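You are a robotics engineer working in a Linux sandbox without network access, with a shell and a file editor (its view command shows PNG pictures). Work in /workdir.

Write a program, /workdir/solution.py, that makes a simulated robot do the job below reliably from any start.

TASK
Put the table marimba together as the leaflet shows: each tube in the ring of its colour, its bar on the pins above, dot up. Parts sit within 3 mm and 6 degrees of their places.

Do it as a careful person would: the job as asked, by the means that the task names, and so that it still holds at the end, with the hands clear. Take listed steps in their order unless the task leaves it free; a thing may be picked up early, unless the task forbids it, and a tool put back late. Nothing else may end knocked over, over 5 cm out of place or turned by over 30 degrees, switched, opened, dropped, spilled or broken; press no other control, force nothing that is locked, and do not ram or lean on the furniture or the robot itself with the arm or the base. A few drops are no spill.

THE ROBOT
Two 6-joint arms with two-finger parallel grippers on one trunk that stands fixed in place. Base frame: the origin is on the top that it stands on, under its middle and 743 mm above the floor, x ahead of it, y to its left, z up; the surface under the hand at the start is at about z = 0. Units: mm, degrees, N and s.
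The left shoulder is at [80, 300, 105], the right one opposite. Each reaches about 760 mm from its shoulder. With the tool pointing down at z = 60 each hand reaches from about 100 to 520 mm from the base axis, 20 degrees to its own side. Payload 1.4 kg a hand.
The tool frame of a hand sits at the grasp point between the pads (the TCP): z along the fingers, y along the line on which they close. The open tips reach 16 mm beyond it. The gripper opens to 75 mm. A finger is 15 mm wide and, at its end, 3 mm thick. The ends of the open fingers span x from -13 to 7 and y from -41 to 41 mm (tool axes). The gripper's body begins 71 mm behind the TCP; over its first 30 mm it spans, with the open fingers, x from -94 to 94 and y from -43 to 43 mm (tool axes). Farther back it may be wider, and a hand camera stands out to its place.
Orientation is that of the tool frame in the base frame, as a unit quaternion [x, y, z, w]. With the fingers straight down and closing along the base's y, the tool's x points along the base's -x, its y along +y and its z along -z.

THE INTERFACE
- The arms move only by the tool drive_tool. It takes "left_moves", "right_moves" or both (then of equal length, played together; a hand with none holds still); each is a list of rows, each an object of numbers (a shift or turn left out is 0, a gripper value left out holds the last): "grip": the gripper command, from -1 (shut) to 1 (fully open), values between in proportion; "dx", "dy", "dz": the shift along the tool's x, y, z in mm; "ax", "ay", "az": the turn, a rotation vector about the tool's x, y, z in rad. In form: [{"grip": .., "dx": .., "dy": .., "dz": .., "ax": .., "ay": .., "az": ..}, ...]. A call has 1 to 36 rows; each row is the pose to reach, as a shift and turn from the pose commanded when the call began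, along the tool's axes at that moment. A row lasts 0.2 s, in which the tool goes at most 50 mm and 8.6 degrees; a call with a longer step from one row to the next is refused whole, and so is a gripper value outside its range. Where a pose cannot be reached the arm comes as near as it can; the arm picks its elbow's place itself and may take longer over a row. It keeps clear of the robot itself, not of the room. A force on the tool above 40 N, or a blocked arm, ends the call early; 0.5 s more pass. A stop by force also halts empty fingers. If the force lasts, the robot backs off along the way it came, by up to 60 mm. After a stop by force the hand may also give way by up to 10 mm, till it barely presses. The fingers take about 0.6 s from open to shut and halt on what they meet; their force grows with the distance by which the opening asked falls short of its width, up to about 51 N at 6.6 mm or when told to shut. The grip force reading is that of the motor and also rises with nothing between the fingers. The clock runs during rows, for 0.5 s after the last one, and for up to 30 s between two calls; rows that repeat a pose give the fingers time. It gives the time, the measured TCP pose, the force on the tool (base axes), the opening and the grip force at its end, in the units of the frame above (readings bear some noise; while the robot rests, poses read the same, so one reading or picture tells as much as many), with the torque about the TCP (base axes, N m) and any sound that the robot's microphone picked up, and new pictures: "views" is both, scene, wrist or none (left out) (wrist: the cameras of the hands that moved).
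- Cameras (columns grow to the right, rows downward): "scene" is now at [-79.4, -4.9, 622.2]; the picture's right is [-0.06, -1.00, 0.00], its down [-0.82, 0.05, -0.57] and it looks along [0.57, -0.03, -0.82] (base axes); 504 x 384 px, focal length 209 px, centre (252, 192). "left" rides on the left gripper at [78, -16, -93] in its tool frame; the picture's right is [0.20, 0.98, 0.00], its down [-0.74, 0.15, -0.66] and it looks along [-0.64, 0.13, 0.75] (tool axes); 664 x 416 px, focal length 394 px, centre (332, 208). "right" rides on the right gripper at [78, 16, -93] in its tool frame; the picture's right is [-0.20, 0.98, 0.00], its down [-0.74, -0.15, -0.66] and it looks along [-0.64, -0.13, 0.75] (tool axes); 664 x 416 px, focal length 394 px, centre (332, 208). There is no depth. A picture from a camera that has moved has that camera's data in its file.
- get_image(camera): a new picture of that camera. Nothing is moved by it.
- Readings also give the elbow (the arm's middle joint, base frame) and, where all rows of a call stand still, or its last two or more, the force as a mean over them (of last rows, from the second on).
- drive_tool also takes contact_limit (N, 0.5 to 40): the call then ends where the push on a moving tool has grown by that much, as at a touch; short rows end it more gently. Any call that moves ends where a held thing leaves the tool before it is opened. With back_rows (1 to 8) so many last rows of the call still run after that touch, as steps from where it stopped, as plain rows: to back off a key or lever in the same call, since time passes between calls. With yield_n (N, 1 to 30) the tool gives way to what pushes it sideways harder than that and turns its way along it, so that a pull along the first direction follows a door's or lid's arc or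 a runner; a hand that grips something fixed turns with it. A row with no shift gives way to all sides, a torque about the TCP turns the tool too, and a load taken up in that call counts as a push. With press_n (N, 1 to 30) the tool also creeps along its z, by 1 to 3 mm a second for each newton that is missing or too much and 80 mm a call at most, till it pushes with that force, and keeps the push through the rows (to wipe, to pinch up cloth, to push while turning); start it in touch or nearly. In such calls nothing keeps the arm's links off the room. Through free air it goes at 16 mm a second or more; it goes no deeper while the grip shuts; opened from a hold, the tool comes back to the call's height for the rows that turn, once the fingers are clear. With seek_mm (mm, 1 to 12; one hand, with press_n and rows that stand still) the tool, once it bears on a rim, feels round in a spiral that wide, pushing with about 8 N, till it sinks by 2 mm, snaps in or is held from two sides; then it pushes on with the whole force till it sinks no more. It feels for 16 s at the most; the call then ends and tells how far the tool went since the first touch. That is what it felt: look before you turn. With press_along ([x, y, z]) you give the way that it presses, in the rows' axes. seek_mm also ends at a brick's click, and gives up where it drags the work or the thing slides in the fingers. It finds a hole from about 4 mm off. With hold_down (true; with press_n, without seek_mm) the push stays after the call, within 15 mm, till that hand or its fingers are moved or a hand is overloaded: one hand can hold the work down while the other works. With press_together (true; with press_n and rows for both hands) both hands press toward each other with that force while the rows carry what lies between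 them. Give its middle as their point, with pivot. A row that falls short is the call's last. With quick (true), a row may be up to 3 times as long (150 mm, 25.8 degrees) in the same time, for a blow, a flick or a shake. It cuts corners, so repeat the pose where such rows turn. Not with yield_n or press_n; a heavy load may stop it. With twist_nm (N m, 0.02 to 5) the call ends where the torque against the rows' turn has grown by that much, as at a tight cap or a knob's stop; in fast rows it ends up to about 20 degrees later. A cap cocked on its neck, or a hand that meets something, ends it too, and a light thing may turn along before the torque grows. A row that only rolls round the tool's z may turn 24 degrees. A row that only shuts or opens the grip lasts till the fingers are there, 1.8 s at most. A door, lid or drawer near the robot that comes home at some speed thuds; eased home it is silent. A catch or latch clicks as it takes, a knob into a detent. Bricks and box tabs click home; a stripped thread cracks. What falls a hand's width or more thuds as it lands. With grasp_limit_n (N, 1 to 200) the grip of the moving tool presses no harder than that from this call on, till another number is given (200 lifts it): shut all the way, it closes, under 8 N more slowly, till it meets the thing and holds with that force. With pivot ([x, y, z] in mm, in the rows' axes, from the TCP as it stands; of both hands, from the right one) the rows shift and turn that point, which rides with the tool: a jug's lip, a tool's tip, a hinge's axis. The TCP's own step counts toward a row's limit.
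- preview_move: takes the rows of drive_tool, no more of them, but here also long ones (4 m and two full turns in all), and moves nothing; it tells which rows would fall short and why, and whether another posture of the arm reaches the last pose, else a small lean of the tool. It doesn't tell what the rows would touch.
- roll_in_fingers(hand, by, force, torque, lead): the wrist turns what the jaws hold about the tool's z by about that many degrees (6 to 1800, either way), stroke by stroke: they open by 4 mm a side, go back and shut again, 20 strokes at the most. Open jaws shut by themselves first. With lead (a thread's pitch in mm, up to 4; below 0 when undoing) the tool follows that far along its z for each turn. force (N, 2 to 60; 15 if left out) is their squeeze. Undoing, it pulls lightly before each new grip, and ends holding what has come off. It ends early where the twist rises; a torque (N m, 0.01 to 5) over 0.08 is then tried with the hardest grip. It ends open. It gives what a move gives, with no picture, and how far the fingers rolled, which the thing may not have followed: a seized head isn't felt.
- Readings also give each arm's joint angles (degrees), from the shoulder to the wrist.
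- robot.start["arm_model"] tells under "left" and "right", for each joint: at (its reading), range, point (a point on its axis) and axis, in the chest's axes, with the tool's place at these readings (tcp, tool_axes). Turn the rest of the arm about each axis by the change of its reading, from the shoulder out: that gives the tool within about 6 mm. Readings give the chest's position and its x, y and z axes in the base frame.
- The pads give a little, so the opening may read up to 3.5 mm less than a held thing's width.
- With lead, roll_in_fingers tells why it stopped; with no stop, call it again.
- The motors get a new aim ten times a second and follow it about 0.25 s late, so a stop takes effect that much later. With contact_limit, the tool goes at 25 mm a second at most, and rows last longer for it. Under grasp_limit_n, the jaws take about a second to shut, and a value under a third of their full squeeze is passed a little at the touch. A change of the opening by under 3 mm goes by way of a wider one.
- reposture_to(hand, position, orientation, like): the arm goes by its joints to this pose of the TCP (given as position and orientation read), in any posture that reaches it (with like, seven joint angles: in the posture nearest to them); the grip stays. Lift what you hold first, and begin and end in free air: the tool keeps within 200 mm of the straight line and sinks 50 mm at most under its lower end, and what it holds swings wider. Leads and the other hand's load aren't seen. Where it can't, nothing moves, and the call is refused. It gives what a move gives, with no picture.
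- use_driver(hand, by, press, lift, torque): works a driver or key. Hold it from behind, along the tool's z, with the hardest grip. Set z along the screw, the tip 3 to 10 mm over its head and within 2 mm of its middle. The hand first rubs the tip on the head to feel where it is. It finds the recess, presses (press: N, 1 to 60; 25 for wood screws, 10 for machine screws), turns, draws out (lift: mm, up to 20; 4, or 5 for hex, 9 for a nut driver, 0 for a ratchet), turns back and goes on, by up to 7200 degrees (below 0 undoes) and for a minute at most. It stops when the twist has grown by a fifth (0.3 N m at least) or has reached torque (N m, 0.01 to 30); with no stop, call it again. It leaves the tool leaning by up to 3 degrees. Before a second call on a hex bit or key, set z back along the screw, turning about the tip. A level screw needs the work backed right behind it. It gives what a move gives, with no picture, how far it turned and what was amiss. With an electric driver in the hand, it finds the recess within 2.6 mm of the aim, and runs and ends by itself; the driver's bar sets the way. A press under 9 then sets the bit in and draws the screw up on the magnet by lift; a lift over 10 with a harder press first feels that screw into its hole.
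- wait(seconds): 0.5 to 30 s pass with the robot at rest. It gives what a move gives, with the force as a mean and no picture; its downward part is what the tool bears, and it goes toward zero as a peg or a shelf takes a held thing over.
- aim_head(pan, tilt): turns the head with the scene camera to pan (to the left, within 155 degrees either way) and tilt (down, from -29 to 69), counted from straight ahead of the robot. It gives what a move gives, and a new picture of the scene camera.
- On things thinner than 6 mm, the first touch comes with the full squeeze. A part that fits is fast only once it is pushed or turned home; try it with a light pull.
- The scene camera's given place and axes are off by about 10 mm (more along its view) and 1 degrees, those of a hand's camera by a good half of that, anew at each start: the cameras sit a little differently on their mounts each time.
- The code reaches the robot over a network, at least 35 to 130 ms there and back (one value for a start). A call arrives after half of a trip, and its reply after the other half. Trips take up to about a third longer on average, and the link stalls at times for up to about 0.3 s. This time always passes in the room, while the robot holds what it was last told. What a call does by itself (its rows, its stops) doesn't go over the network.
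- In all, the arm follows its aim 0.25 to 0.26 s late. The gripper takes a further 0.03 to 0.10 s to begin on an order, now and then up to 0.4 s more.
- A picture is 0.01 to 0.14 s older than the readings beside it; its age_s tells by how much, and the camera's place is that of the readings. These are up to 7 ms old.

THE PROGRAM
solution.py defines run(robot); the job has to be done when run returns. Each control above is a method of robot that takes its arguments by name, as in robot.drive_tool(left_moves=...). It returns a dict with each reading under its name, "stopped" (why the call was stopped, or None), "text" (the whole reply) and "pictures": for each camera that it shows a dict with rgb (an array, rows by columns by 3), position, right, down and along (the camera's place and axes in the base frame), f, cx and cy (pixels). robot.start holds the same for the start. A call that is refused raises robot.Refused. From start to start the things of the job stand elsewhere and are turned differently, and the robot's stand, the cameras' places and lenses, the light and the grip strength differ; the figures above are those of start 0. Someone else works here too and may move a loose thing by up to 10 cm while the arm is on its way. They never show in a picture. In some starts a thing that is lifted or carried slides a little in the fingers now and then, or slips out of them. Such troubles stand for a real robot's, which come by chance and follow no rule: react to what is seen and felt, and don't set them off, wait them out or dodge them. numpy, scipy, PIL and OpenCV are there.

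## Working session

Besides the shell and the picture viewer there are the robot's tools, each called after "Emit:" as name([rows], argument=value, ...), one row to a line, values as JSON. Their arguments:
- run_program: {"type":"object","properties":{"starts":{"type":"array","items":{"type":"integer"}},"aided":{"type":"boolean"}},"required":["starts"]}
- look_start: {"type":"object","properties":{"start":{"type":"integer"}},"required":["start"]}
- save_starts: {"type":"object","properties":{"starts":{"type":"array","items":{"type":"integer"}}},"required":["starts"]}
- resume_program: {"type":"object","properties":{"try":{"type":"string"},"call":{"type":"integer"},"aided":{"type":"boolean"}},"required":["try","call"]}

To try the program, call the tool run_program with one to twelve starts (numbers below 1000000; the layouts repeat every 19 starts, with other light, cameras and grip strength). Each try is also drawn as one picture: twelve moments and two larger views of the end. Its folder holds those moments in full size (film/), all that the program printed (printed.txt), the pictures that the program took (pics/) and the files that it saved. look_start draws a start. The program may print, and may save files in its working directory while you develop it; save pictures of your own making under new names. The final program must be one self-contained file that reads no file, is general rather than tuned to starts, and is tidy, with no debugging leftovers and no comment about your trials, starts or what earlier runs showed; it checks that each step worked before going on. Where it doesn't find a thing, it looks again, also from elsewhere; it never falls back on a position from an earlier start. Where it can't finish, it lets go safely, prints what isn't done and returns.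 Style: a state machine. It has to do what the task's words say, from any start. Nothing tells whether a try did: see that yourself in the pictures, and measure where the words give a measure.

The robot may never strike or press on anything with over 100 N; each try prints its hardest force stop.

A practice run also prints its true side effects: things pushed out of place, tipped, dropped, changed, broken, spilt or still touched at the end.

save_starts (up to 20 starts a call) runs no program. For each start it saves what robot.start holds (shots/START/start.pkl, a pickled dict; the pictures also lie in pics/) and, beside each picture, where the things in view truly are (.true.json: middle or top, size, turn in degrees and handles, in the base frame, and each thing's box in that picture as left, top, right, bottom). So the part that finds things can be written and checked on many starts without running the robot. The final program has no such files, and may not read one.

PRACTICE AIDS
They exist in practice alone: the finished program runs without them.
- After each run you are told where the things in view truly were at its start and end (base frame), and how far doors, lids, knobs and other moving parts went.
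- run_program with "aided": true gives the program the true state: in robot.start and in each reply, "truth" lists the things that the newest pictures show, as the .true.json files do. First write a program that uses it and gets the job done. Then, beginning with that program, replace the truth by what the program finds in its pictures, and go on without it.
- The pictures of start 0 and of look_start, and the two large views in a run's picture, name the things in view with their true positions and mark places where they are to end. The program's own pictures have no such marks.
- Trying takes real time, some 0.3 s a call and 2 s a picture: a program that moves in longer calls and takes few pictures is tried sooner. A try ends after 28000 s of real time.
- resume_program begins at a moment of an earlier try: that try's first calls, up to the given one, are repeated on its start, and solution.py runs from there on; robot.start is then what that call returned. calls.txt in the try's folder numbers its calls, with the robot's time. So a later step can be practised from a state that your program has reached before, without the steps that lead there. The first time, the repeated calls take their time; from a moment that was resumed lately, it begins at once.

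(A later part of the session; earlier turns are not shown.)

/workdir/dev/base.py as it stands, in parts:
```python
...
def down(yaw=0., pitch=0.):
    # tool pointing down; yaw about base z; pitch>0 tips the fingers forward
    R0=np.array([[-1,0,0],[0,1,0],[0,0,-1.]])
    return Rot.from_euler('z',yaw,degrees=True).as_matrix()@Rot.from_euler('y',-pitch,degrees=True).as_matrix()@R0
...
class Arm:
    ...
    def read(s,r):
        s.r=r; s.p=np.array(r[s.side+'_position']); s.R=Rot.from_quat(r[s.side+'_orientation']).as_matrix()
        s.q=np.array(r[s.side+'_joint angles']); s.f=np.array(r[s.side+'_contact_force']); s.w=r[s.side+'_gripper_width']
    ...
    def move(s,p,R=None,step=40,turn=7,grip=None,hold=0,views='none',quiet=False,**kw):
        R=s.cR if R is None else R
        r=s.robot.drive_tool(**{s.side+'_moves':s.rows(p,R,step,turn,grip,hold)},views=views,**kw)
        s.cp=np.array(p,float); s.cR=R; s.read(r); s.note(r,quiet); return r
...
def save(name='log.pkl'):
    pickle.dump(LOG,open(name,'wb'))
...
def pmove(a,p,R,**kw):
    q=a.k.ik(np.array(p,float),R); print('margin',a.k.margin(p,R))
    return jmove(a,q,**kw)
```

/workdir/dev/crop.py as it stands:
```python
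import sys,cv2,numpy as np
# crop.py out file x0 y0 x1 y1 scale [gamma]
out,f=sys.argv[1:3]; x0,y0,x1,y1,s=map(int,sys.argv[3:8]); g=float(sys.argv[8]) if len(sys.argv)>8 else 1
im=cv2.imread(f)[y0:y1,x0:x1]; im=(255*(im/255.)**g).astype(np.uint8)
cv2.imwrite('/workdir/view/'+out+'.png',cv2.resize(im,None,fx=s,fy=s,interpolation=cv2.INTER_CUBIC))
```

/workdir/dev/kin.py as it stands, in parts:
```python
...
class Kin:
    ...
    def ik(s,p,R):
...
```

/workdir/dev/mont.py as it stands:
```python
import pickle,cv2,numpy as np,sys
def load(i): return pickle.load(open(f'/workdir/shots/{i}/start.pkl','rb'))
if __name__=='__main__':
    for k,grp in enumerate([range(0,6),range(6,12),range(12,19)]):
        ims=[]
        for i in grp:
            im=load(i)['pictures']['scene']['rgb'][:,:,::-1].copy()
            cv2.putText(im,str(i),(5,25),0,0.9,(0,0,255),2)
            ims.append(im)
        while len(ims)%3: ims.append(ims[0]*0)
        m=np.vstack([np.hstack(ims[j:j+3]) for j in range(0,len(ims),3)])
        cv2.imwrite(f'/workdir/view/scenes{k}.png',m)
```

View /workdir/view/a.png

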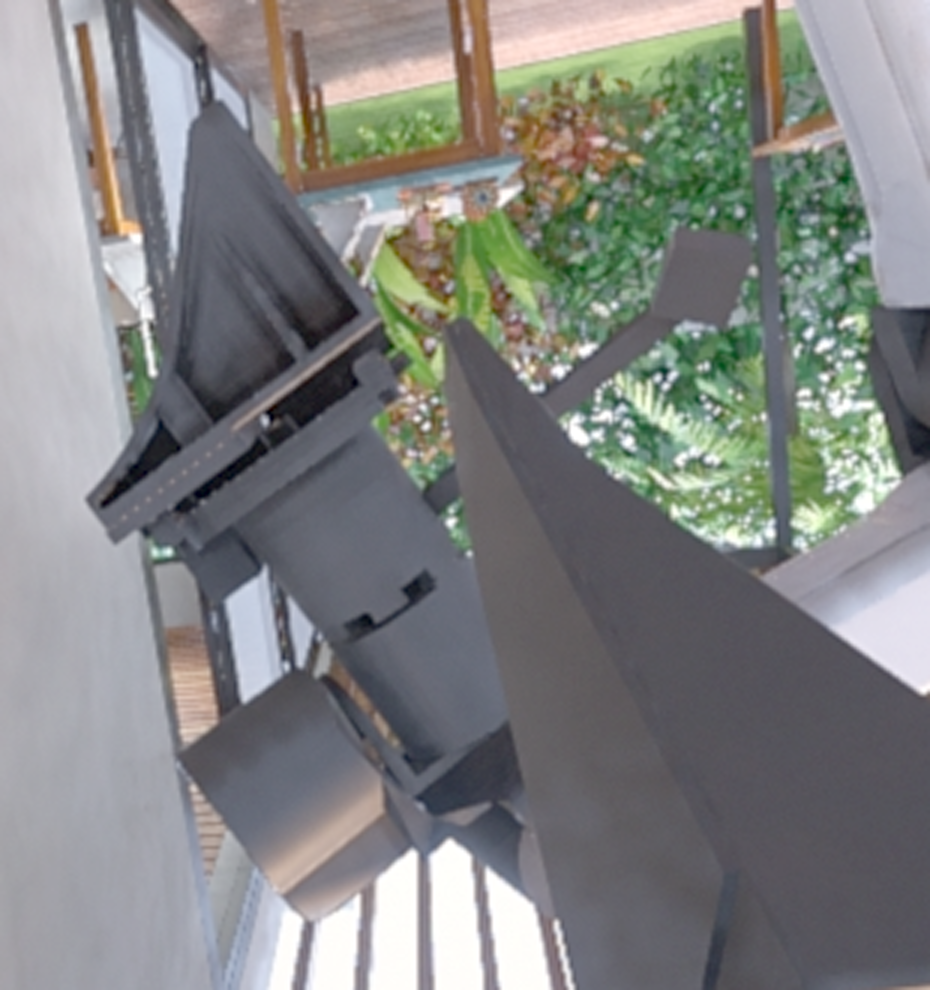

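View /workdir/runs/004_start2/film.png

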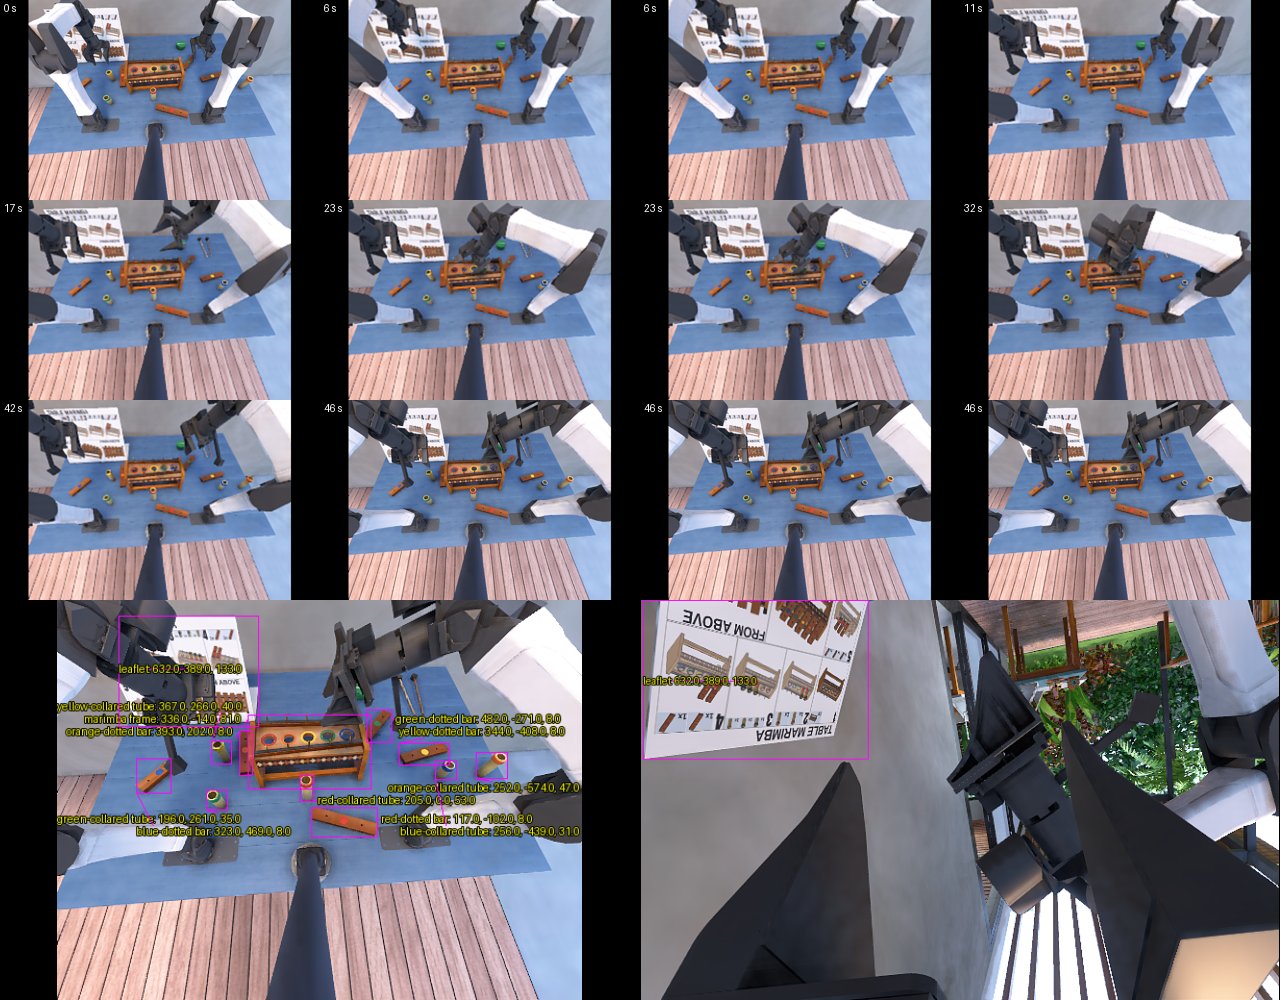

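```bash
cd /workdir; cat > dev/vis0.py <<'E'
import numpy as np, cv2, pickle, json
from scipy.spatial.transform import Rotation as Rot
from scipy.optimize import least_squares
from scipy.ndimage import map_coordinates
np.set_printoptions(linewidth=200,suppress=True,precision=2)
def loadpic(path):
    j=json.load(open(path[:-4]+'.json')); j['rgb']=cv2.imread(path)[:,:,::-1].copy(); return j
def camT(p):
    T=np.eye(4); T[:3,:3]=Rot.from_matrix(np.array([p['right'],p['down'],p['along']]).T).as_matrix(); T[:3,3]=p['position']; return T
def pose(x,y,z,yaw):
    T=np.eye(4); T[:3,:3]=Rot.from_euler('z',yaw,degrees=True).as_matrix(); T[:3,3]=[x,y,z]; return T
def delta(v):
    T=np.eye(4); T[:3,:3]=Rot.from_rotvec(v[3:]).as_matrix(); T[:3,3]=v[:3]; return T
def proj(T,P,p):
    # T: camera pose in the model frame
    Q=(np.asarray(P,float)-T[:3,3])@T[:3,:3]
    return np.stack([p['f']*Q[...,0]/Q[...,2]+p['cx']-.5,p['f']*Q[...,1]/Q[...,2]+p['cy']-.5],-1)
E
cat > dev/sfm1.py <<'E'
import sys; sys.path.insert(0,'/workdir/dev')
from vis0 import *
D='/workdir/runs/004_start2/pics/'
obs={
'011':dict(r0=(299,46),r1=(288,111),r2=(277,181),r3=(266,251),r4=(256,324),a0=(375,52),a1=(363,119),a2=(350,187),a3=(335,262),a4=(320,339),b1=(231,82),b2=(222,163)),
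'014':dict(r0=(417,40),r1=(394,123),r2=(369,210),r3=(343,301),a0=(522,57),a1=(497,143),a3=(439,331),b1=(345,73),b2=(317,182),b3=(289,294)),
'016':dict(r0=(413,87),r1=(364,168),r2=(319,244),r3=(273,320),a0=(506,141),a3=(400,295),a4=(349,369),b0=(386,31),b1=(328,144),b2=(274,247)),
'018':dict(r1=(429,89),r2=(360,157),r3=(294,222),a0=(581,97),a1=(503,163),a2=(430,228),a3=(359,290),a4=(290,351),b0=(415,26),b1=(329,121),b2=(250,209)),
'019':dict(r0=(453,107),r1=(401,94),r2=(336,75),r3=(255,52),a4=(141,124),a3=(235,141),a2=(309,155),b4=(167,29),b3=(294,60),b2=(390,82),b1=(463,100),b0=(522,115)),
'022':dict(r2=(291,224),r3=(379,184),r4=(466,145),a4=(455,57),a3=(350,98),a2=(244,140),a1=(138,181),a0=(32,221),b2=(322,311),b3=(424,258)),
'023':dict(r1=(257,221),r2=(338,205),r3=(417,191),a0=(138,140),a1=(231,128),a2=(324,115),a3=(413,104),a4=(498,92),b1=(256,286),b2=(359,258),b4=(552,209)),
}
F=pose(336,-14,0,-89)
pics={k:loadpic(D+k+'_right.png') for k in obs}
T0={k:np.linalg.inv(F)@camT(p) for k,p in pics.items()}
def model(g):
    s,x0,zr,zp,w0,dw,xp=g; M={}
    for i in range(5):
        M[f'r{i}']=[x0+(i-2)*s,0,zr]; M[f'a{i}']=[x0+xp+(i-2)*s,w0+dw*(i-2),zp]; M[f'b{i}']=[x0+xp+(i-2)*s,-w0-dw*(i-2),zp]
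    return M
def res(v,pr=False):
    M=model(v[:7]); out=[[(v[3]-162)*10,v[1]*10]]
    for j,k in enumerate(obs):
        d=v[7+6*j:13+6*j]; T=T0[k]@delta(d)
        e=proj(T,[M[n] for n in obs[k]],pics[k])-np.array(list(obs[k].values()))
        if pr: print(k,np.abs(e).max().round(1),(T[:3,3]-T0[k][:3,3]),np.degrees(d[3:]))
        out+= [e.ravel(),d[:3]/8,d[3:]/0.05]
    return np.concatenate(out)
r=least_squares(res,np.r_[56,0,120,162,45,-3,0,np.zeros(6*len(obs))],loss='soft_l1')
print(r.x[:7]); res(r.x,True)
pickle.dump({k:T0[k]@delta(r.x[7+6*j:13+6*j]) for j,k in enumerate(obs)},open('/tmp/T1.pkl','wb'))
E
python3 dev/sfm1.py
```

```text
[ 54.     0.   127.06 162.    45.05  -2.8   -0.13]
011 3.6 [-0.27 -7.26 -2.83] [-0.55  2.46  1.77]
014 2.0 [-1.1  -4.88 -0.99] [-0.7   2.09  1.17]
016 69.2 [-7.31 -3.19  0.43] [-2.43  1.27  3.07]
018 43.3 [-143.89   -8.17  -53.92] [-31.84 -14.37  10.84]
019 1.2 [-17.26  -6.69  -0.61] [-3.54 -1.93  1.02]
022 1.3 [  1.68 -12.46  -1.39] [-0.88 -3.78  1.56]
023 3.2 [  2.63 -19.73  -5.29] [ 1.87 -3.6   2.39]
```

```bash
cd /workdir; P=runs/004_start2/pics; python3 dev/crop.py a $P/019_right.png 0 0 600 190 3 0.8; python3 dev/crop.py b $P/022_right.png 200 0 640 340 3 0.8
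```

```text
(no output)
```

View /workdir/view/a.png

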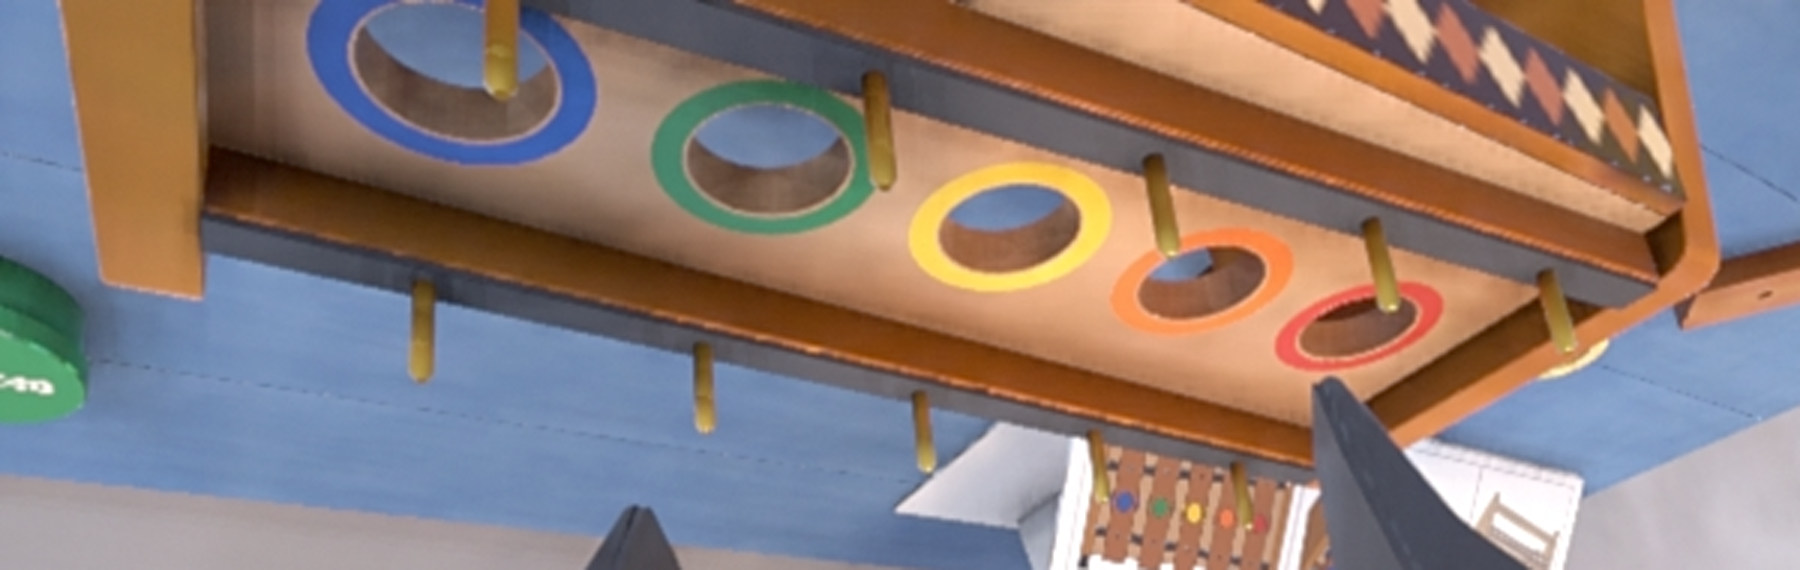

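View /workdir/view/b.png

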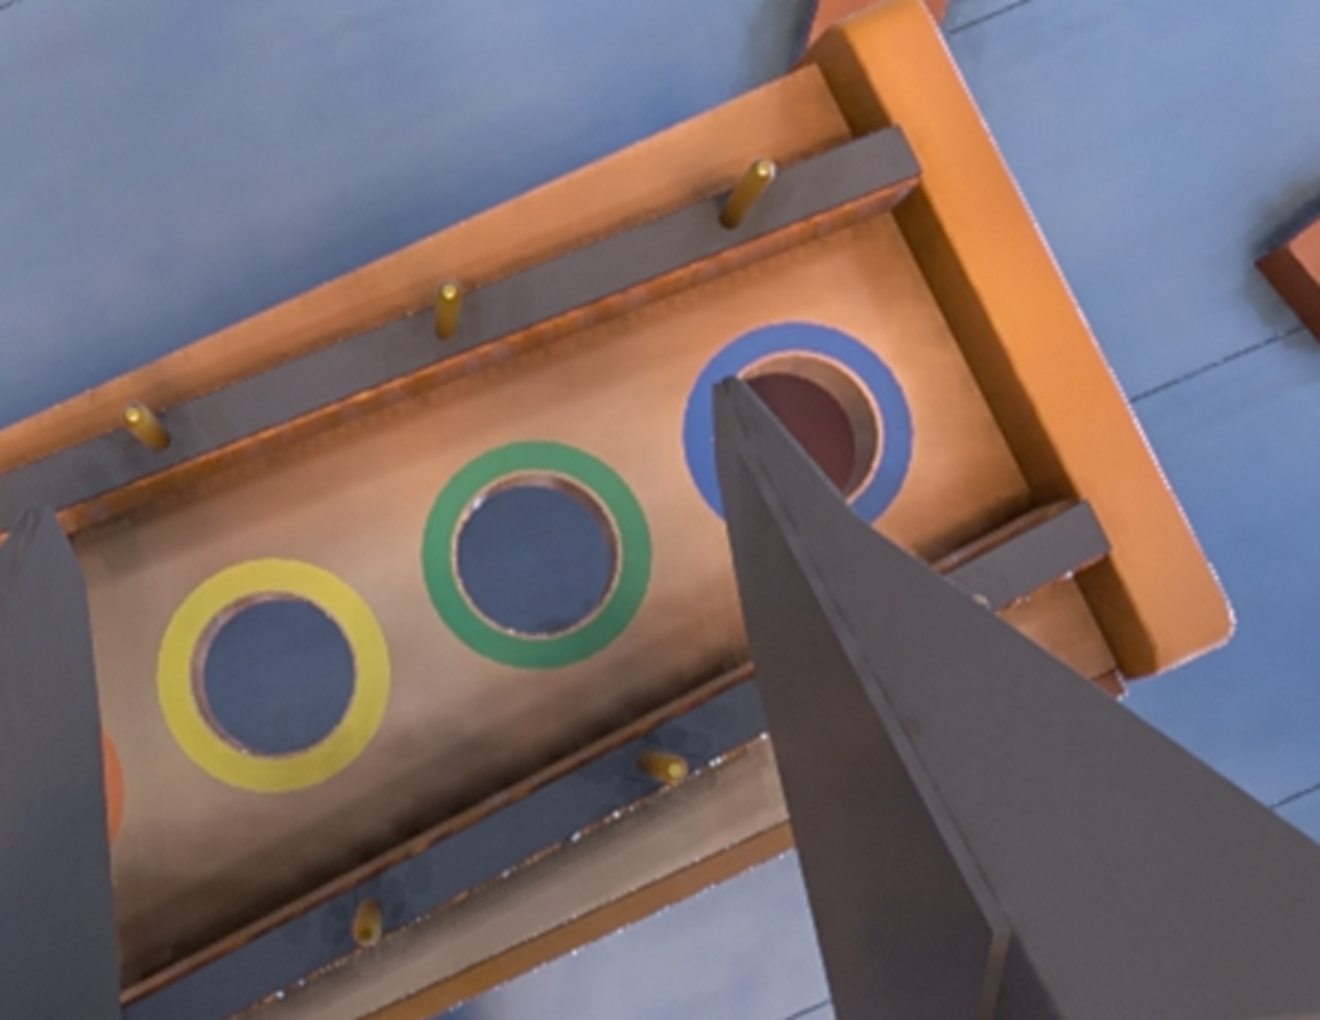

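```bash
cd /workdir; cat > dev/sfm2.py <<'E'
import sys; sys.path.insert(0,'/workdir/dev')
exec(open('/workdir/dev/sfm1.py').read().split('F=pose')[0])
obs['016']={k:v for k,v in obs['016'].items() if k[0]=='r' or k in('b0','b1','b2')}
obs['018']={k:v for k,v in obs['018'].items() if k[0]=='r' or k in('a0','a1','a2','a3','a4')}
F=pose(336,-14,0,-89)
pics={k:loadpic(D+k+'_right.png') for k in obs}
T0={k:np.linalg.inv(F)@camT(p) for k,p in pics.items()}
def model(g):
    s,x0,zr,zp,w0,dw,xp=g; M={}
    for i in range(5):
        M[f'r{i}']=[x0+(i-2)*s,0,zr]; M[f'a{i}']=[x0+xp+(i-2)*s,w0+dw*(i-2),zp]; M[f'b{i}']=[x0+xp+(i-2)*s,-w0-dw*(i-2),zp]
    return M
M=model([54,0,127,162,45,-2.8,0]); T={}
for k in obs:
    f=lambda d:np.r_[(proj(T0[k]@delta(d),[M[n] for n in obs[k]],pics[k])-np.array(list(obs[k].values()))).ravel(),d[:3]/8,d[3:]/0.05]
    r=least_squares(f,np.zeros(6),loss='soft_l1'); T[k]=T0[k]@delta(r.x); print(k,np.abs(r.fun).max())
names='s zr ro ri w0 dw zf hw rp zt xi xo ze yb'.split()
g0=np.array([54,127,22,16,45,-2.8,145,6,2,162,148,163,143,65.])
def curves(g):
    s,zr,ro,ri,w0,dw,zf,hw,rp,zt,xi,xo,ze,yb=g; C=[]
    a=np.arange(40)*2*np.pi/40; u=np.stack([np.cos(a),np.sin(a),0*a],1); t=np.stack([-np.sin(a),np.cos(a),0*a],1)
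    for i in range(5):
        C.append(('ro',[(i-2)*s,0,zr]+ro*u,t)); C.append(('ri',[(i-2)*s,0,zr]+ri*u,t))
    x=np.linspace(-140,140,50)
    for sg in(1,-1):
        for e in(1,-1): C.append(('felt',np.stack([x,sg*(w0+dw*x/s+e*hw),0*x+zf],1),np.tile([1,0,0],(50,1))))
        y=np.linspace(-28,28,10)
        C.append(('xi',np.stack([0*y+sg*xi,y,0*y+ze],1),np.tile([0,1,0],(10,1))))
        C.append(('xib',np.stack([0*y+sg*xi,y,0*y+zr],1),np.tile([0,1,0],(10,1))))
        y=np.linspace(-60,60,20)
        C.append(('xo',np.stack([0*y+sg*xo,y,0*y+ze],1),np.tile([0,1,0],(20,1))))
        C.append(('yb',np.stack([x,0*x+sg*yb,0*x+zr],1),np.tile([1,0,0],(50,1))))
    return C
def pincurves(g,Tc):
    s,zr,ro,ri,w0,dw,zf,hw,rp,zt=g[:10]; C=[]
    for i in range(5):
        for sg in(1,-1):
            c=np.array([(i-2)*s,sg*(w0+dw*(i-2)),0]); v=c-Tc[:3,3]; n=np.array([-v[1],v[0],0]); n/=np.linalg.norm(n)
            z=np.linspace(148,157,5)
            for e in(1,-1): C.append(('pin',c+e*rp*n+z[:,None]*[0,0,1],np.tile([0,0,1],(5,1))))
    return C
def allc(g,Tc):
    C=curves(g)+pincurves(g,Tc)
    return np.concatenate([[c[0]]*len(c[1]) for c in C]),np.vstack([c[1] for c in C]),np.vstack([c[2] for c in C])
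mask=np.zeros((416,664),np.uint8)
cv2.fillPoly(mask,[np.array([[210,165],[226,165],[236,200],[248,385],[318,385],[318,416],[25,416],[60,335],[170,215]]),np.array([[436,122],[450,122],[480,155],[664,280],[664,416],[490,416],[436,160]])],1)
def measure(k,g,K):
    p=pics[k]; nm,P,t=allc(g,T[k]); uv=proj(T[k],P,p); d=proj(T[k],P+0.1*t,p)-uv; d/=np.linalg.norm(d,axis=1)[:,None]; n=np.stack([-d[:,1],d[:,0]],1)
    im=cv2.GaussianBlur(cv2.cvtColor(p['rgb'].astype(np.float32)/255,cv2.COLOR_RGB2Lab),(0,0),0.6)*[0.6,1,1]
    o=np.arange(-K-.5,K+.51,.25); S=uv[:,None]+o[None,:,None]*n[:,None]
    pr=np.stack([map_coordinates(im[...,c],[S[...,1],S[...,0]],order=3,mode='nearest') for c in range(3)],-1)
    G=np.linalg.norm(pr[:,4:]-pr[:,:-4],axis=2); j=G.argmax(1); ok=(j>0)&(j<G.shape[1]-1)&(G.max(1)>4)
    j=j.clip(1,G.shape[1]-2); I=np.arange(len(j)); a,b,c=G[I,j-1],G[I,j],G[I,j+1]
    off=o[2:-2][j]+.25*.5*(a-c)/np.minimum(a-2*b+c,-1e-6)
    ok&=(uv[:,0]>3)&(uv[:,0]<660)&(uv[:,1]>3)&(uv[:,1]<412); ok&=mask[uv[:,1].clip(0,415).astype(int),uv[:,0].clip(0,663).astype(int)]==0
    return nm,ok,uv+off[:,None]*n,n
g=g0.copy()
for K in[5,4,3,2,1.5,1.5]:
    Ms={k:measure(k,g,K if K<5 else 4) for k in obs}
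    def res(v):
        gg=v[:14]; out=[(gg-g0)*np.r_[100,100,[.02]*12]]
        for j,k in enumerate(obs):
            Tc=T[k]@delta(v[14+6*j:20+6*j]); nm,ok,m,n=Ms[k]
            out.append(((proj(Tc,allc(gg,T[k])[1],pics[k])-m)*n).sum(1)[ok])
        return np.concatenate(out)
    r=least_squares(res,np.r_[g,np.zeros(6*len(obs))],loss='cauchy',f_scale=K/5,x_scale='jac',max_nfev=20)
    g=r.x[:14]
    for j,k in enumerate(obs): T[k]=T[k]@delta(r.x[14+6*j:20+6*j])
    print(K,np.median(np.abs(r.fun)).round(3),dict(zip(names,g.round(2).tolist())))
ims=[]
for k in obs:
    print(k,(T[k][:3,3]-T0[k][:3,3]),np.degrees(Rot.from_matrix(T0[k][:3,:3].T@T[k][:3,:3]).as_rotvec()))
    im=cv2.resize(pics[k]['rgb'][:,:,::-1],None,fx=2,fy=2,interpolation=cv2.INTER_CUBIC)
    for u in proj(T[k],allc(g,T[k])[1],pics[k]): cv2.circle(im,tuple(((u*2+.5)*16).astype(int).tolist()),16,(255,255,255),-1,16,4)
    cv2.imwrite(f'/workdir/view/s{k}.png',im)
pickle.dump((T,g),open('/tmp/T2.pkl','wb'))
E
time python3 dev/sfm2.py
```

```text
011 3.6028046297056733
014 2.138867455926743
016 1.638662048054215
018 1.158779330091079
019 2.207964090731641
022 1.3720976343019788
023 2.9398148452157784
5 0.326 {'s': 54.13, 'zr': 127.0, 'ro': 21.59, 'ri': 15.57, 'w0': 44.87, 'dw': -2.96, 'zf': 141.39, 'hw': 5.18, 'rp': 1.87, 'zt': 162.0, 'xi': 141.85, 'xo': 267.31, 'ze': -1171.29, 'yb': 63.81}
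4 0.286 {'s': 54.0, 'zr': 127.0, 'ro': 21.54, 'ri': 15.54, 'w0': 44.69, 'dw': -2.92, 'zf': 141.37, 'hw': 5.14, 'rp': 1.91, 'zt': 162.0, 'xi': 142.45, 'xo': 261.64, 'ze': -1117.68, 'yb': 63.59}
3 0.268 {'s': 54.0, 'zr': 127.0, 'ro': 21.54, 'ri': 15.51, 'w0': 44.69, 'dw': -2.92, 'zf': 141.4, 'hw': 5.14, 'rp': 1.9, 'zt': 162.0, 'xi': 142.43, 'xo': 254.93, 'ze': -1094.36, 'yb': 63.58}
2 0.244 {'s': 54.0, 'zr': 127.0, 'ro': 21.54, 'ri': 15.44, 'w0': 44.69, 'dw': -2.91, 'zf': 141.44, 'hw': 5.13, 'rp': 1.9, 'zt': 162.0, 'xi': 142.48, 'xo': 248.07, 'ze': -1068.12, 'yb': 63.58}
1.5 0.219 {'s': 54.0, 'zr': 127.0, 'ro': 21.54, 'ri': 15.39, 'w0': 44.7, 'dw': -2.91, 'zf': 141.5, 'hw': 5.12, 'rp': 1.9, 'zt': 162.0, 'xi': 142.53, 'xo': 243.8, 'ze': -1043.88, 'yb': 63.59}
1.5 0.218 {'s': 54.0, 'zr': 127.0, 'ro': 21.55, 'ri': 15.39, 'w0': 44.7, 'dw': -2.91, 'zf': 141.5, 'hw': 5.12, 'rp': 1.9, 'zt': 162.0, 'xi': 142.55, 'xo': 241.56, 'ze': -1022.22, 'yb': 63.59}
011 [-0.21 -5.52 -5.49] [-0.47  2.2   1.8 ]
014 [-1.75 -3.44 -2.99] [-0.59  1.85  1.56]
016 [-3.03  0.81 -1.33] [-0.95  1.27  2.67]
018 [-6.37 -0.53 -4.55] [-1.91  1.29  2.29]
019 [-16.4   -3.59   0.31] [-2.83 -1.51  1.36]
022 [  0.07 -21.82  -3.69] [ 1.58 -4.35  1.89]
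023 [  3.11 -20.64  -7.53] [ 2.07 -3.64  2.55]
real	0m58.580s
user	1m6.772s
sys	0m0.272s
```

View /workdir/view/s018.png

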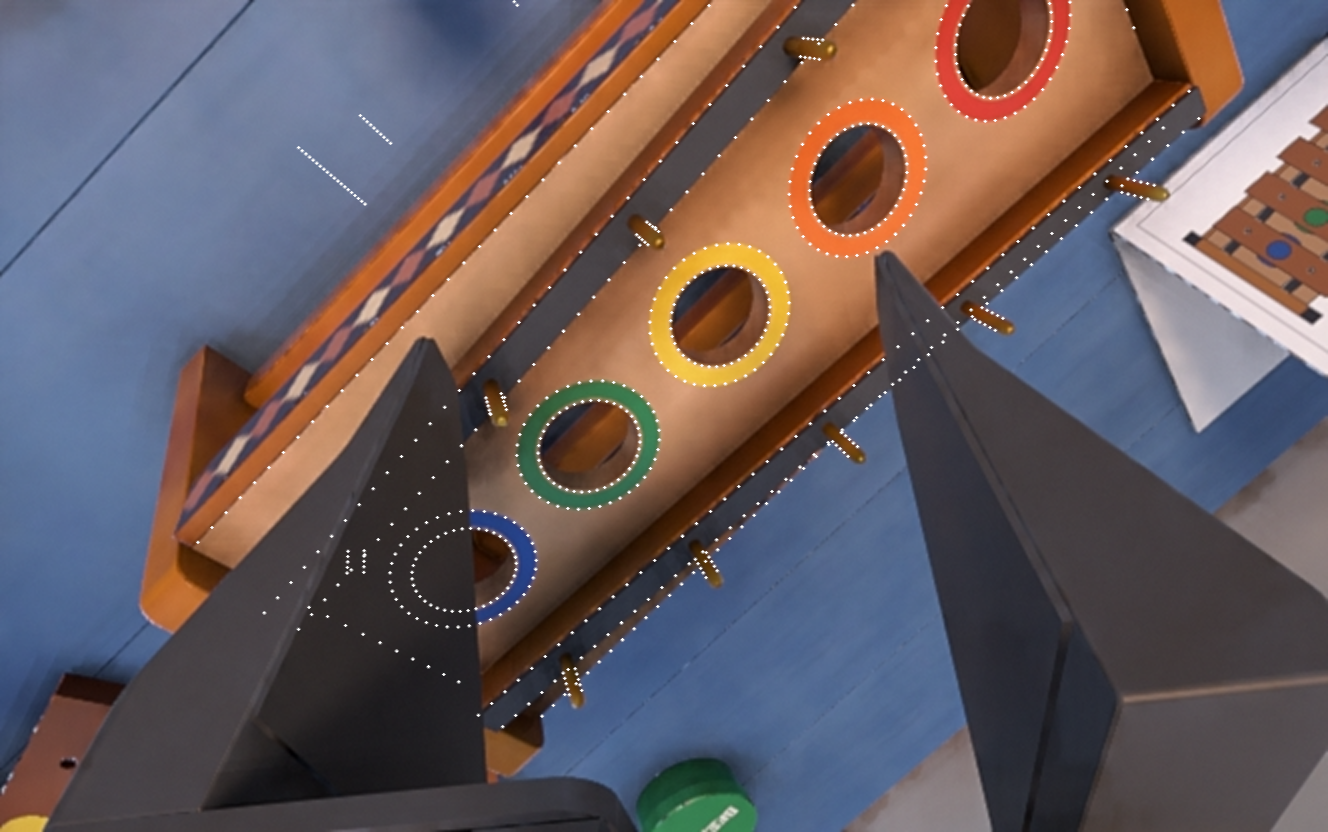

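```bash
cd /workdir; cat > dev/layouts.py <<'E'
import json
COL=['red','orange','yellow','green','blue']
def layout(i):
    out={}
    for c in ['scene','left','right']:
        for x in json.load(open(f'/workdir/shots/{i}/pics/000_{c}.true.json'))['things']: out[x['name']]=x
    return out
E
cat > dev/feas.py <<'E'
import sys; sys.path.insert(0,'/workdir/dev')
from kin import *; from base import down; from mont import load; from layouts import *
st=load(0); K={s:Kin(st,s) for s in('left','right')}
def mg(k,p,R):
    q=k.ik(np.array(p,float),R)
    if q is None: return -99
    lo=k.rng[:,0].copy(); lo[2]=22
    return min((q-lo).min(),(k.rng[:,1]-q).min())
Rs={}
for i in range(19):
    f=layout(i)['marimba frame']; c=np.array(f['centre'][:2]); a=np.radians(f['yaw']); ex=np.array([np.cos(a),np.sin(a)])
    s=f'{i:2d} {c} {f["yaw"]:5.0f} '
    for b in range(5):
        p=c+ex*56*(b-2); o=[]
        for side,k in K.items():
            best=None
            for t in sorted(range(-45,46,5),key=abs):
                for fl in(90,-90):
                    R=down(f['yaw']+fl,t); u=np.array([np.cos(a+np.radians(fl)),np.sin(a+np.radians(fl))])
                    for g in(0,20,-20,35,-35):
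                        if min(mg(k,[*(p+g*u),z],R) for z in(158,192))>2: best=(t,g); break
                    if best: break
                if best: break
            o.append('   -   ' if not best else f'{best[0]:3d},{best[1]:3d}')
        s+=' | '+' '.join(o)
    print(s)
E
time python3 dev/feas.py
```

```text
 0 [ 446. -158.]  -176  |    -       -    |    -       -    |    -    -30,-35 |  45,-20 -20,-20 |  35,-35 -10,-35
 1 [350. 183.]   156  |    -     45,-20 |    -     40,-20 |    -     35,-35 |    -     35,-35 |    -     35,-35
 2 [336. -14.]   -89  |  10,-20 -25,  0 |  15,-20 -20, 35 | -15, 35  20,  0 | -20, 20  15,  0 | -35,  0  10,  0
 3 [289. 115.]    89  | -10, 20 -15,  0 | -15, 35 -20,  0 |  10,  0 -30,  0 |  10,  0    -    |  10,  0    -   
 4 [ 513. -133.]   179  |    -       -    |    -       -    |    -    -40,-35 |    -    -25,-20 |  45,-20 -15,  0
 5 [292. 183.]   -91  |  10,  0    -    |  10,  0    -    |  10,  0    -    |  10,  0 -35,  0 |  10,-20 -20,  0
 6 [329.  47.]   177  | -25,  0  35,-35 | -15,  0  25,-35 | -10, 35  20,-20 |  10,-20  15,-20 |  10,  0  15,  0
 7 [306.   0.]   104  | -45,-35  10,  0 | -30,-20  10,-35 | -20,  0  15,-20 | -10,  0  20,-20 | -10,  0  30,  0
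 8 [531. 205.]     3  | -20,-20    -    | -35,-35    -    |    -       -    |    -       -    |    -       -   
 9 [251.  77.]   175  | -15,  0  25,-20 | -10, 20  20,-20 | -10, 35  15,-35 |  10,  0  15,-20 |  10,  0  15,  0
10 [333. 160.]  -177  | -25,  0    -    | -15,  0  45,-35 | -10,  0  35,-35 | -10,  0  30,-20 |  10,  0  25,-20
11 [319.  69.]  -102  |  10,  0    -    |  10,  0    -    |  10,-20 -30,-20 |  15,  0 -20,  0 |  20,  0 -10,-20
12 [290. 153.]    -1  |  10, 20  20,-35 |  10,  0  25,-20 | -10,  0  30,-20 | -10,-20  35,-35 | -20,  0  45,-20
13 [247.  30.]    -9  |  10,  0  10,-20 |  10,  0  10,-20 |  10,-20  15,  0 | -10, 35  15,-20 | -15,  0  20,-20
14 [450. -81.]   176  |    -       -    |    -    -35,  0 |    -    -20,  0 |  35,-20 -15, 20 |  25,-35  15,  0
15 [260. -42.]   -44  | -10,-35  10,-20 | -15,-35  10,  0 | -30,-20  10,  0 |    -     10,  0 |    -     10,  0
16 [528.  -8.]     0  |  30,-20 -20, 35 | -30, 20 -30,  0 | -45,  0 -45,  0 |    -       -    |    -       -   
17 [391. 192.]  -127  |  15,-20    -    |  15,  0    -    |  10,-20    -    |  10,  0    -    |  10,  0    -   
18 [320. -10.]    -2  |  10,  0  10,  0 |  15,  0  10,-35 |  20,  0  15,-20 |  25,-20  25,  0 | -25, 35 -20, 35
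real	0m3.964s
user	0m3.927s
sys	0m0.148s
```

```bash
cd /workdir; python3 - <<'E'
import sys; sys.path.insert(0,'dev')
from mont import *
ims=[]
for i in range(18):
  for c in ['left','right']:
    im=cv2.resize(load(i)['pictures'][c]['rgb'][:,:,::-1],None,fx=.4,fy=.4,interpolation=cv2.INTER_AREA)
    cv2.putText(im,f'{i}{c[0]}',(3,14),0,0.5,(0,255,255),1); ims.append(im)
cv2.imwrite('view/a.png',np.vstack([np.hstack(ims[j:j+6]) for j in range(0,36,6)]))
E
```

```text
(no output)
```

View /workdir/view/a.png

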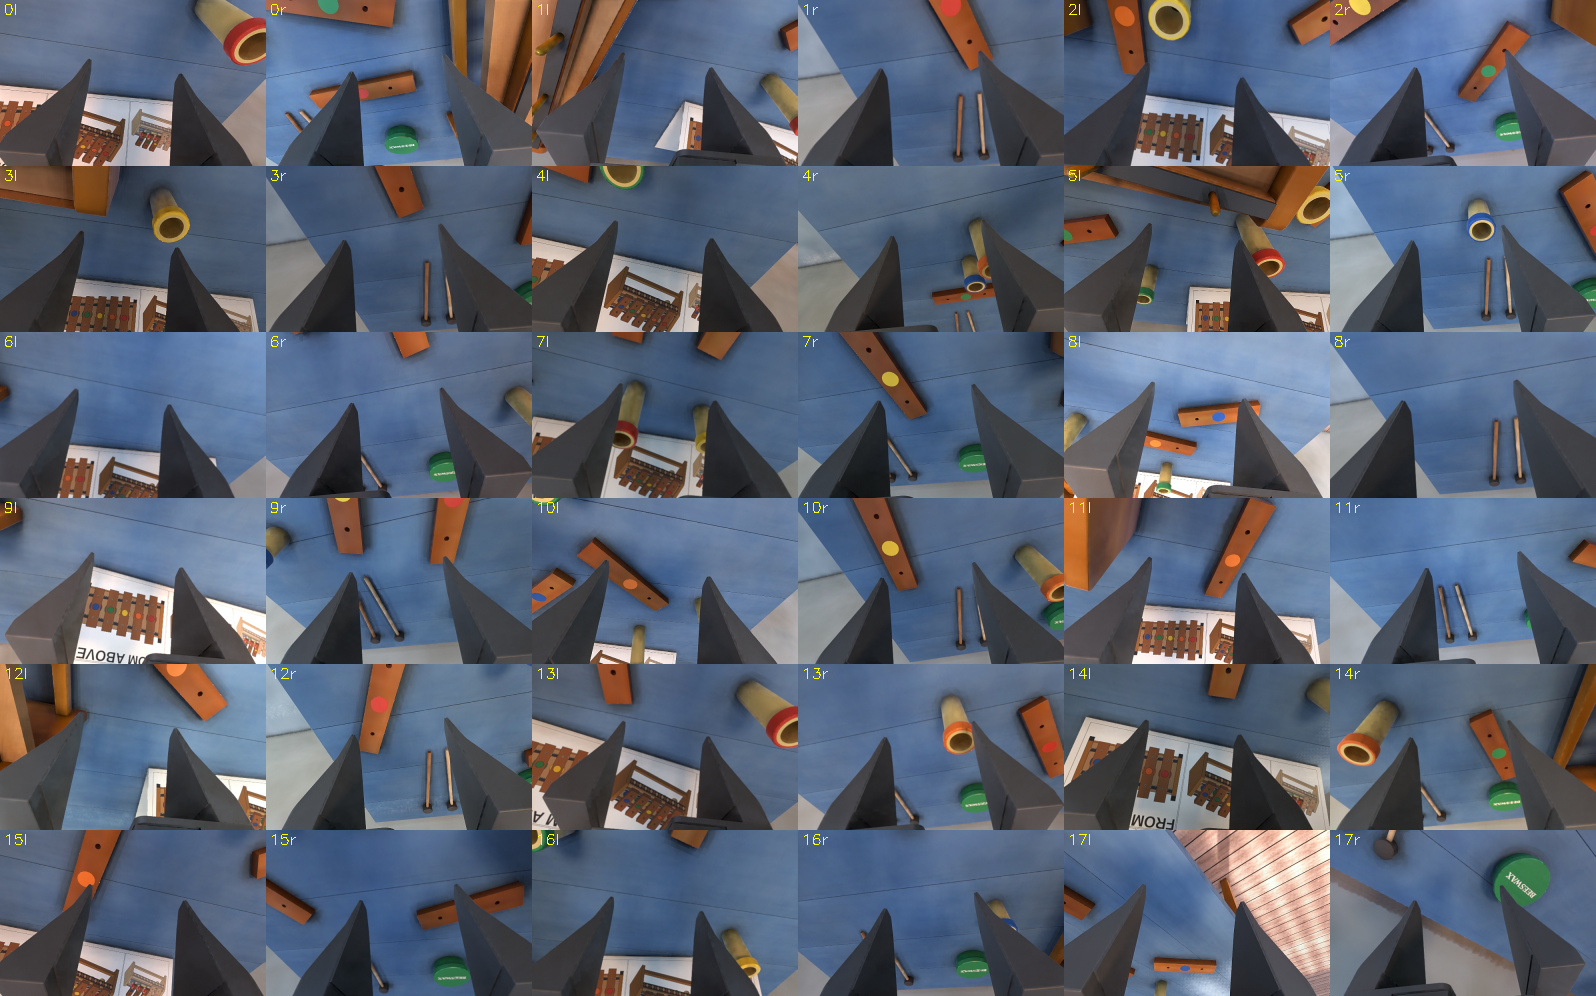

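```bash
cd /workdir; cat > dev/e1.py <<'E'
def run(robot):
    A=Arm(robot,'right'); A.k=Kin(robot.start,'right')
    pmove(A,[200,-540,220],down(-57,22))
    pmove(A,[330,-160,220],down(25,20),views='wrist')
    p0=A.cp.copy()
    def show(tag): print(tag,'cmd',(A.cp-p0).round(1),'got',(A.p-p0).round(1),np.degrees(Rot.from_matrix(A.R@A.cR.T).as_rotvec()).round(2),A.f)
    A.move(p0,hold=10,quiet=True); show('hold')
    for ax in range(3):
        for s in [1,2,3,4,5,4,3,2,1,0,-1,-2,0]:
            A.move(p0+np.eye(3)[ax]*s,quiet=True); show('step')
    for k in range(3):
        for d in ([0,0,15],[0,0,-15],[15,0,0],[0,15,0]):
            A.move(p0+d,quiet=True); A.move(p0,quiet=True,step=[40,5,2][k]); show(f'return{k} {d}')
    pmove(A,[330,-130,200],down(90,-15),views='wrist')
    pmove(A,[357,-130,175],down(90,-15),views='wrist')
    save()
E
cat dev/base.py dev/kin.py dev/e1.py > solution.py; python3 - <<'E'
import sys; sys.path.insert(0,'/workdir/dev')
from kin import *; from base import down; from mont import load
k=Kin(load(4),'right')
for p,R in [([200,-540,220],down(-57,22)),([330,-160,220],down(25,20)),([330,-130,200],down(90,-15)),([357,-130,175],down(90,-15)),([330,-130,200],down(90,15)),([357,-130,175],down(90,15)),([357,-130,175],down(-90,-15))]: print(k.ik(np.array(p),R).round(0))
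E
```

```text
[-60.  -6.  88.  76.  89.  -3.]
[28.  2. 81. 78. 91.  2.]
[ 43.  29.  55. 107. 101. -46.]
[ 41.  33.  55. 102. 101. -48.]
[ 32.  11.  74.  87.  77. -57.]
[ 30.  15.  75.  82.  77. -59.]
[ 16.   7.  89.  79.  76. 106.]
```

```bash
cd /workdir; sed -i 's/down(90,-15)/down(-90,-15)/g' dev/e1.py; cat dev/base.py dev/kin.py dev/e1.py > solution.py
```

```text
(no output)
```

Emit:
run_program(starts=[4], aided=true)

```text
start 4: the program ran to its end; ended at 70 s after 68 calls; force stops 0; side effects: none; picture: runs/005_start4/film.png
truly, at the start (base frame, mm): marimba frame middle [513.0, -133.0, 81.0], turned 179.0 degrees; red-collared tube middle [277.0, 189.0, 53.0], turned 33.0 degrees; red-dotted bar middle [491.0, -361.0, 8.0], turned -83.0 degrees; orange-collared tube middle [244.0, -486.0, 47.0], turned -27.0 degrees; orange-dotted bar middle [374.0, 122.0, 8.0], turned -10.0 degrees; yellow-collared tube middle [293.0, 278.0, 40.0], turned 16.0 degrees; yellow-dotted bar middle [250.0, -291.0, 8.0], turned 62.0 degrees; green-collared tube middle [364.0, 254.0, 35.0], turned -75.0 degrees; green-dotted bar middle [430.0, -525.0, 8.0], turned -178.0 degrees; blue-collared tube middle [323.0, -506.0, 31.0], turned -83.0 degrees; blue-dotted bar middle [148.0, -90.0, 8.0], turned 146.0 degrees; leaflet middle [632.0, 273.0, 133.0], turned -96.0 degrees
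truly, at the end (base frame, mm): marimba frame middle [513.0, -133.0, 81.0], turned 179.0 degrees; red-collared tube middle [277.0, 189.0, 53.0], turned 33.0 degrees; red-dotted bar middle [491.0, -361.0, 8.0], turned -83.0 degrees; orange-dotted bar middle [374.0, 122.0, 8.0], turned -10.0 degrees; yellow-collared tube middle [293.0, 278.0, 40.0], turned 16.0 degrees; yellow-dotted bar middle [250.0, -291.0, 8.0], turned 62.0 degrees; green-collared tube middle [364.0, 254.0, 35.0], turned -75.0 degrees; green-dotted bar middle [430.0, -525.0, 8.0], turned -178.0 degrees; blue-dotted bar middle [148.0, -90.0, 8.0], turned 146.0 degrees; leaflet middle [632.0, 273.0, 133.0], turned -96.0 degrees
 0.] got [-0.1  0.5 -0.5] [-0.11  0.17 -0.03] [ 0.9  0.2 -0.2]
step cmd [0. 0. 1.] got [-0.1  0.5 -0.5] [-0.11  0.17 -0.03] [ 0.6  0.2 -1.9]
step cmd [0. 0. 2.] got [-0.4  0.7 -0.6] [-0.13  0.17  0.08] [0.2 0.1 0. ]
step cmd [0. 0. 3.] got [-0.6  0.9  1.6] [0.01 0.06 0.12] [-0.4  0.1 -1.3]
step cmd [0. 0. 4.] got [-0.   0.6  3.3] [ 0.06 -0.16  0.11] [-0.2 -0.2 -0.9]
step cmd [0. 0. 5.] got [0.1 0.4 3.3] [ 0.08 -0.15 -0.  ] [-0.1 -0.1 -1.8]
step cmd [0. 0. 4.] got [-0.   0.7  3.3] [ 0.06 -0.16  0.11] [ 0.3  1.3 -0.6]
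step cmd [0. 0. 3.] got [-0.1  0.8  3.3] [ 0.06 -0.16  0.11] [-0.3  0.5 -0.3]
step cmd [0. 0. 2.] got [-0.2  0.9  3.3] [ 0.06 -0.16  0.11] [ 0.1 -0.3  0.6]
step cmd [0. 0. 1.] got [-0.6  0.3  1. ] [-0.08  0.06 -0.04] [ 0.7  0.4 -0.2]
step cmd [0. 0. 0.] got [-0.3  0.4  0.2] [-0.08  0.06 -0.04] [1.  0.7 0.6]
step cmd [ 0.  0. -1.] got [-0.4  0.5 -1.3] [-0.13  0.28 -0.03] [1.3 0.7 0.9]
step cmd [ 0.  0. -2.] got [-0.4  0.5 -1.3] [-0.15  0.28  0.08] [ 0.3 -0.3  0.5]
step cmd [0. 0. 0.] got [-0.5  0.7 -1.3] [-0.15  0.28  0.08] [ 0.5  0.3 -0.1]
return0 [0, 0, 15] cmd [0. 0. 0.] got [-0.6  1.4 -0.6] [-0.33  0.47  0.18] [0.7 0.  0.4]
return0 [0, 0, -15] cmd [0. 0. 0.] got [-2.  -0.1  0.8] [ 0.25 -0.46  0.11] [-1.9 -0.6 -1.6]
return0 [15, 0, 0] cmd [0. 0. 0.] got [ 2.8  0.9 -0.3] [-0.05 -0.07 -0.02] [1.8 0.3 0.8]
return0 [0, 15, 0] cmd [0. 0. 0.] got [ 1.4  4.3 -0.7] [-0.17 -0.07 -0.06] [0.2 1.1 1.4]
return1 [0, 0, 15] cmd [0. 0. 0.] got [ 0.2 -0.  -0.9] [-0.65  0.53 -0.12] [0.2 1.3 0.9]
return1 [0, 0, -15] cmd [0. 0. 0.] got [-1.2 -0.2 -0.4] [-0.18 -0.44 -0.18] [-1.2 -0.6 -0.9]
return1 [15, 0, 0] cmd [0. 0. 0.] got [ 3.7  1.5 -0.4] [-0.02 -0.29  0.08] [ 1.  -0.6  1.1]
return1 [0, 15, 0] cmd [0. 0. 0.] got [ 0.5  2.8 -1.5] [-0.33  0.12 -0.07] [0.2 1.1 1.6]
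return2 [0, 0, 15] cmd [0. 0. 0.] got [-0.5  1.1  1.3] [-0.57  0.18 -0.11] [0.9 1.  0.6]
return2 [0, 0, -15] cmd [0. 0. 0.] got [-0.9 -1.  -2. ] [-0.39 -0.12 -0.1 ] [-1.2 -0.2 -0.2]
return2 [15, 0, 0] cmd [0. 0. 0.] got [ 3.3 -0.2 -1.2] [-0.16 -0.21  0.07] [0.9 0.  1.1]
return2 [0, 15, 0] cmd [0. 0. 0.] got [ 1.4  2.1 -1.5] [-0.28 -0.1  -0.08] [0.7 0.5 0.9]
margin 3.946059856381055
right t 68.7 cmd [ 330. -130.  200.] err [0.8 1.3 0.3] [-0.13 -0.64  0.57] f [-0.3  0.6 -0.7] q [ 17.7   2.3   0.   89.   83.6  76.1 107.7] w 75.1 
margin 8.888670166775256
right t 69.6 cmd [ 357. -130.  175.] err [-2.8  0.3  6.2] [-0.22 -0.81 -0.02] f [-0.3  1.1  0.6] q [ 16.3   6.2   0.   89.1  79.7  76.  106.8] w 75.1
```

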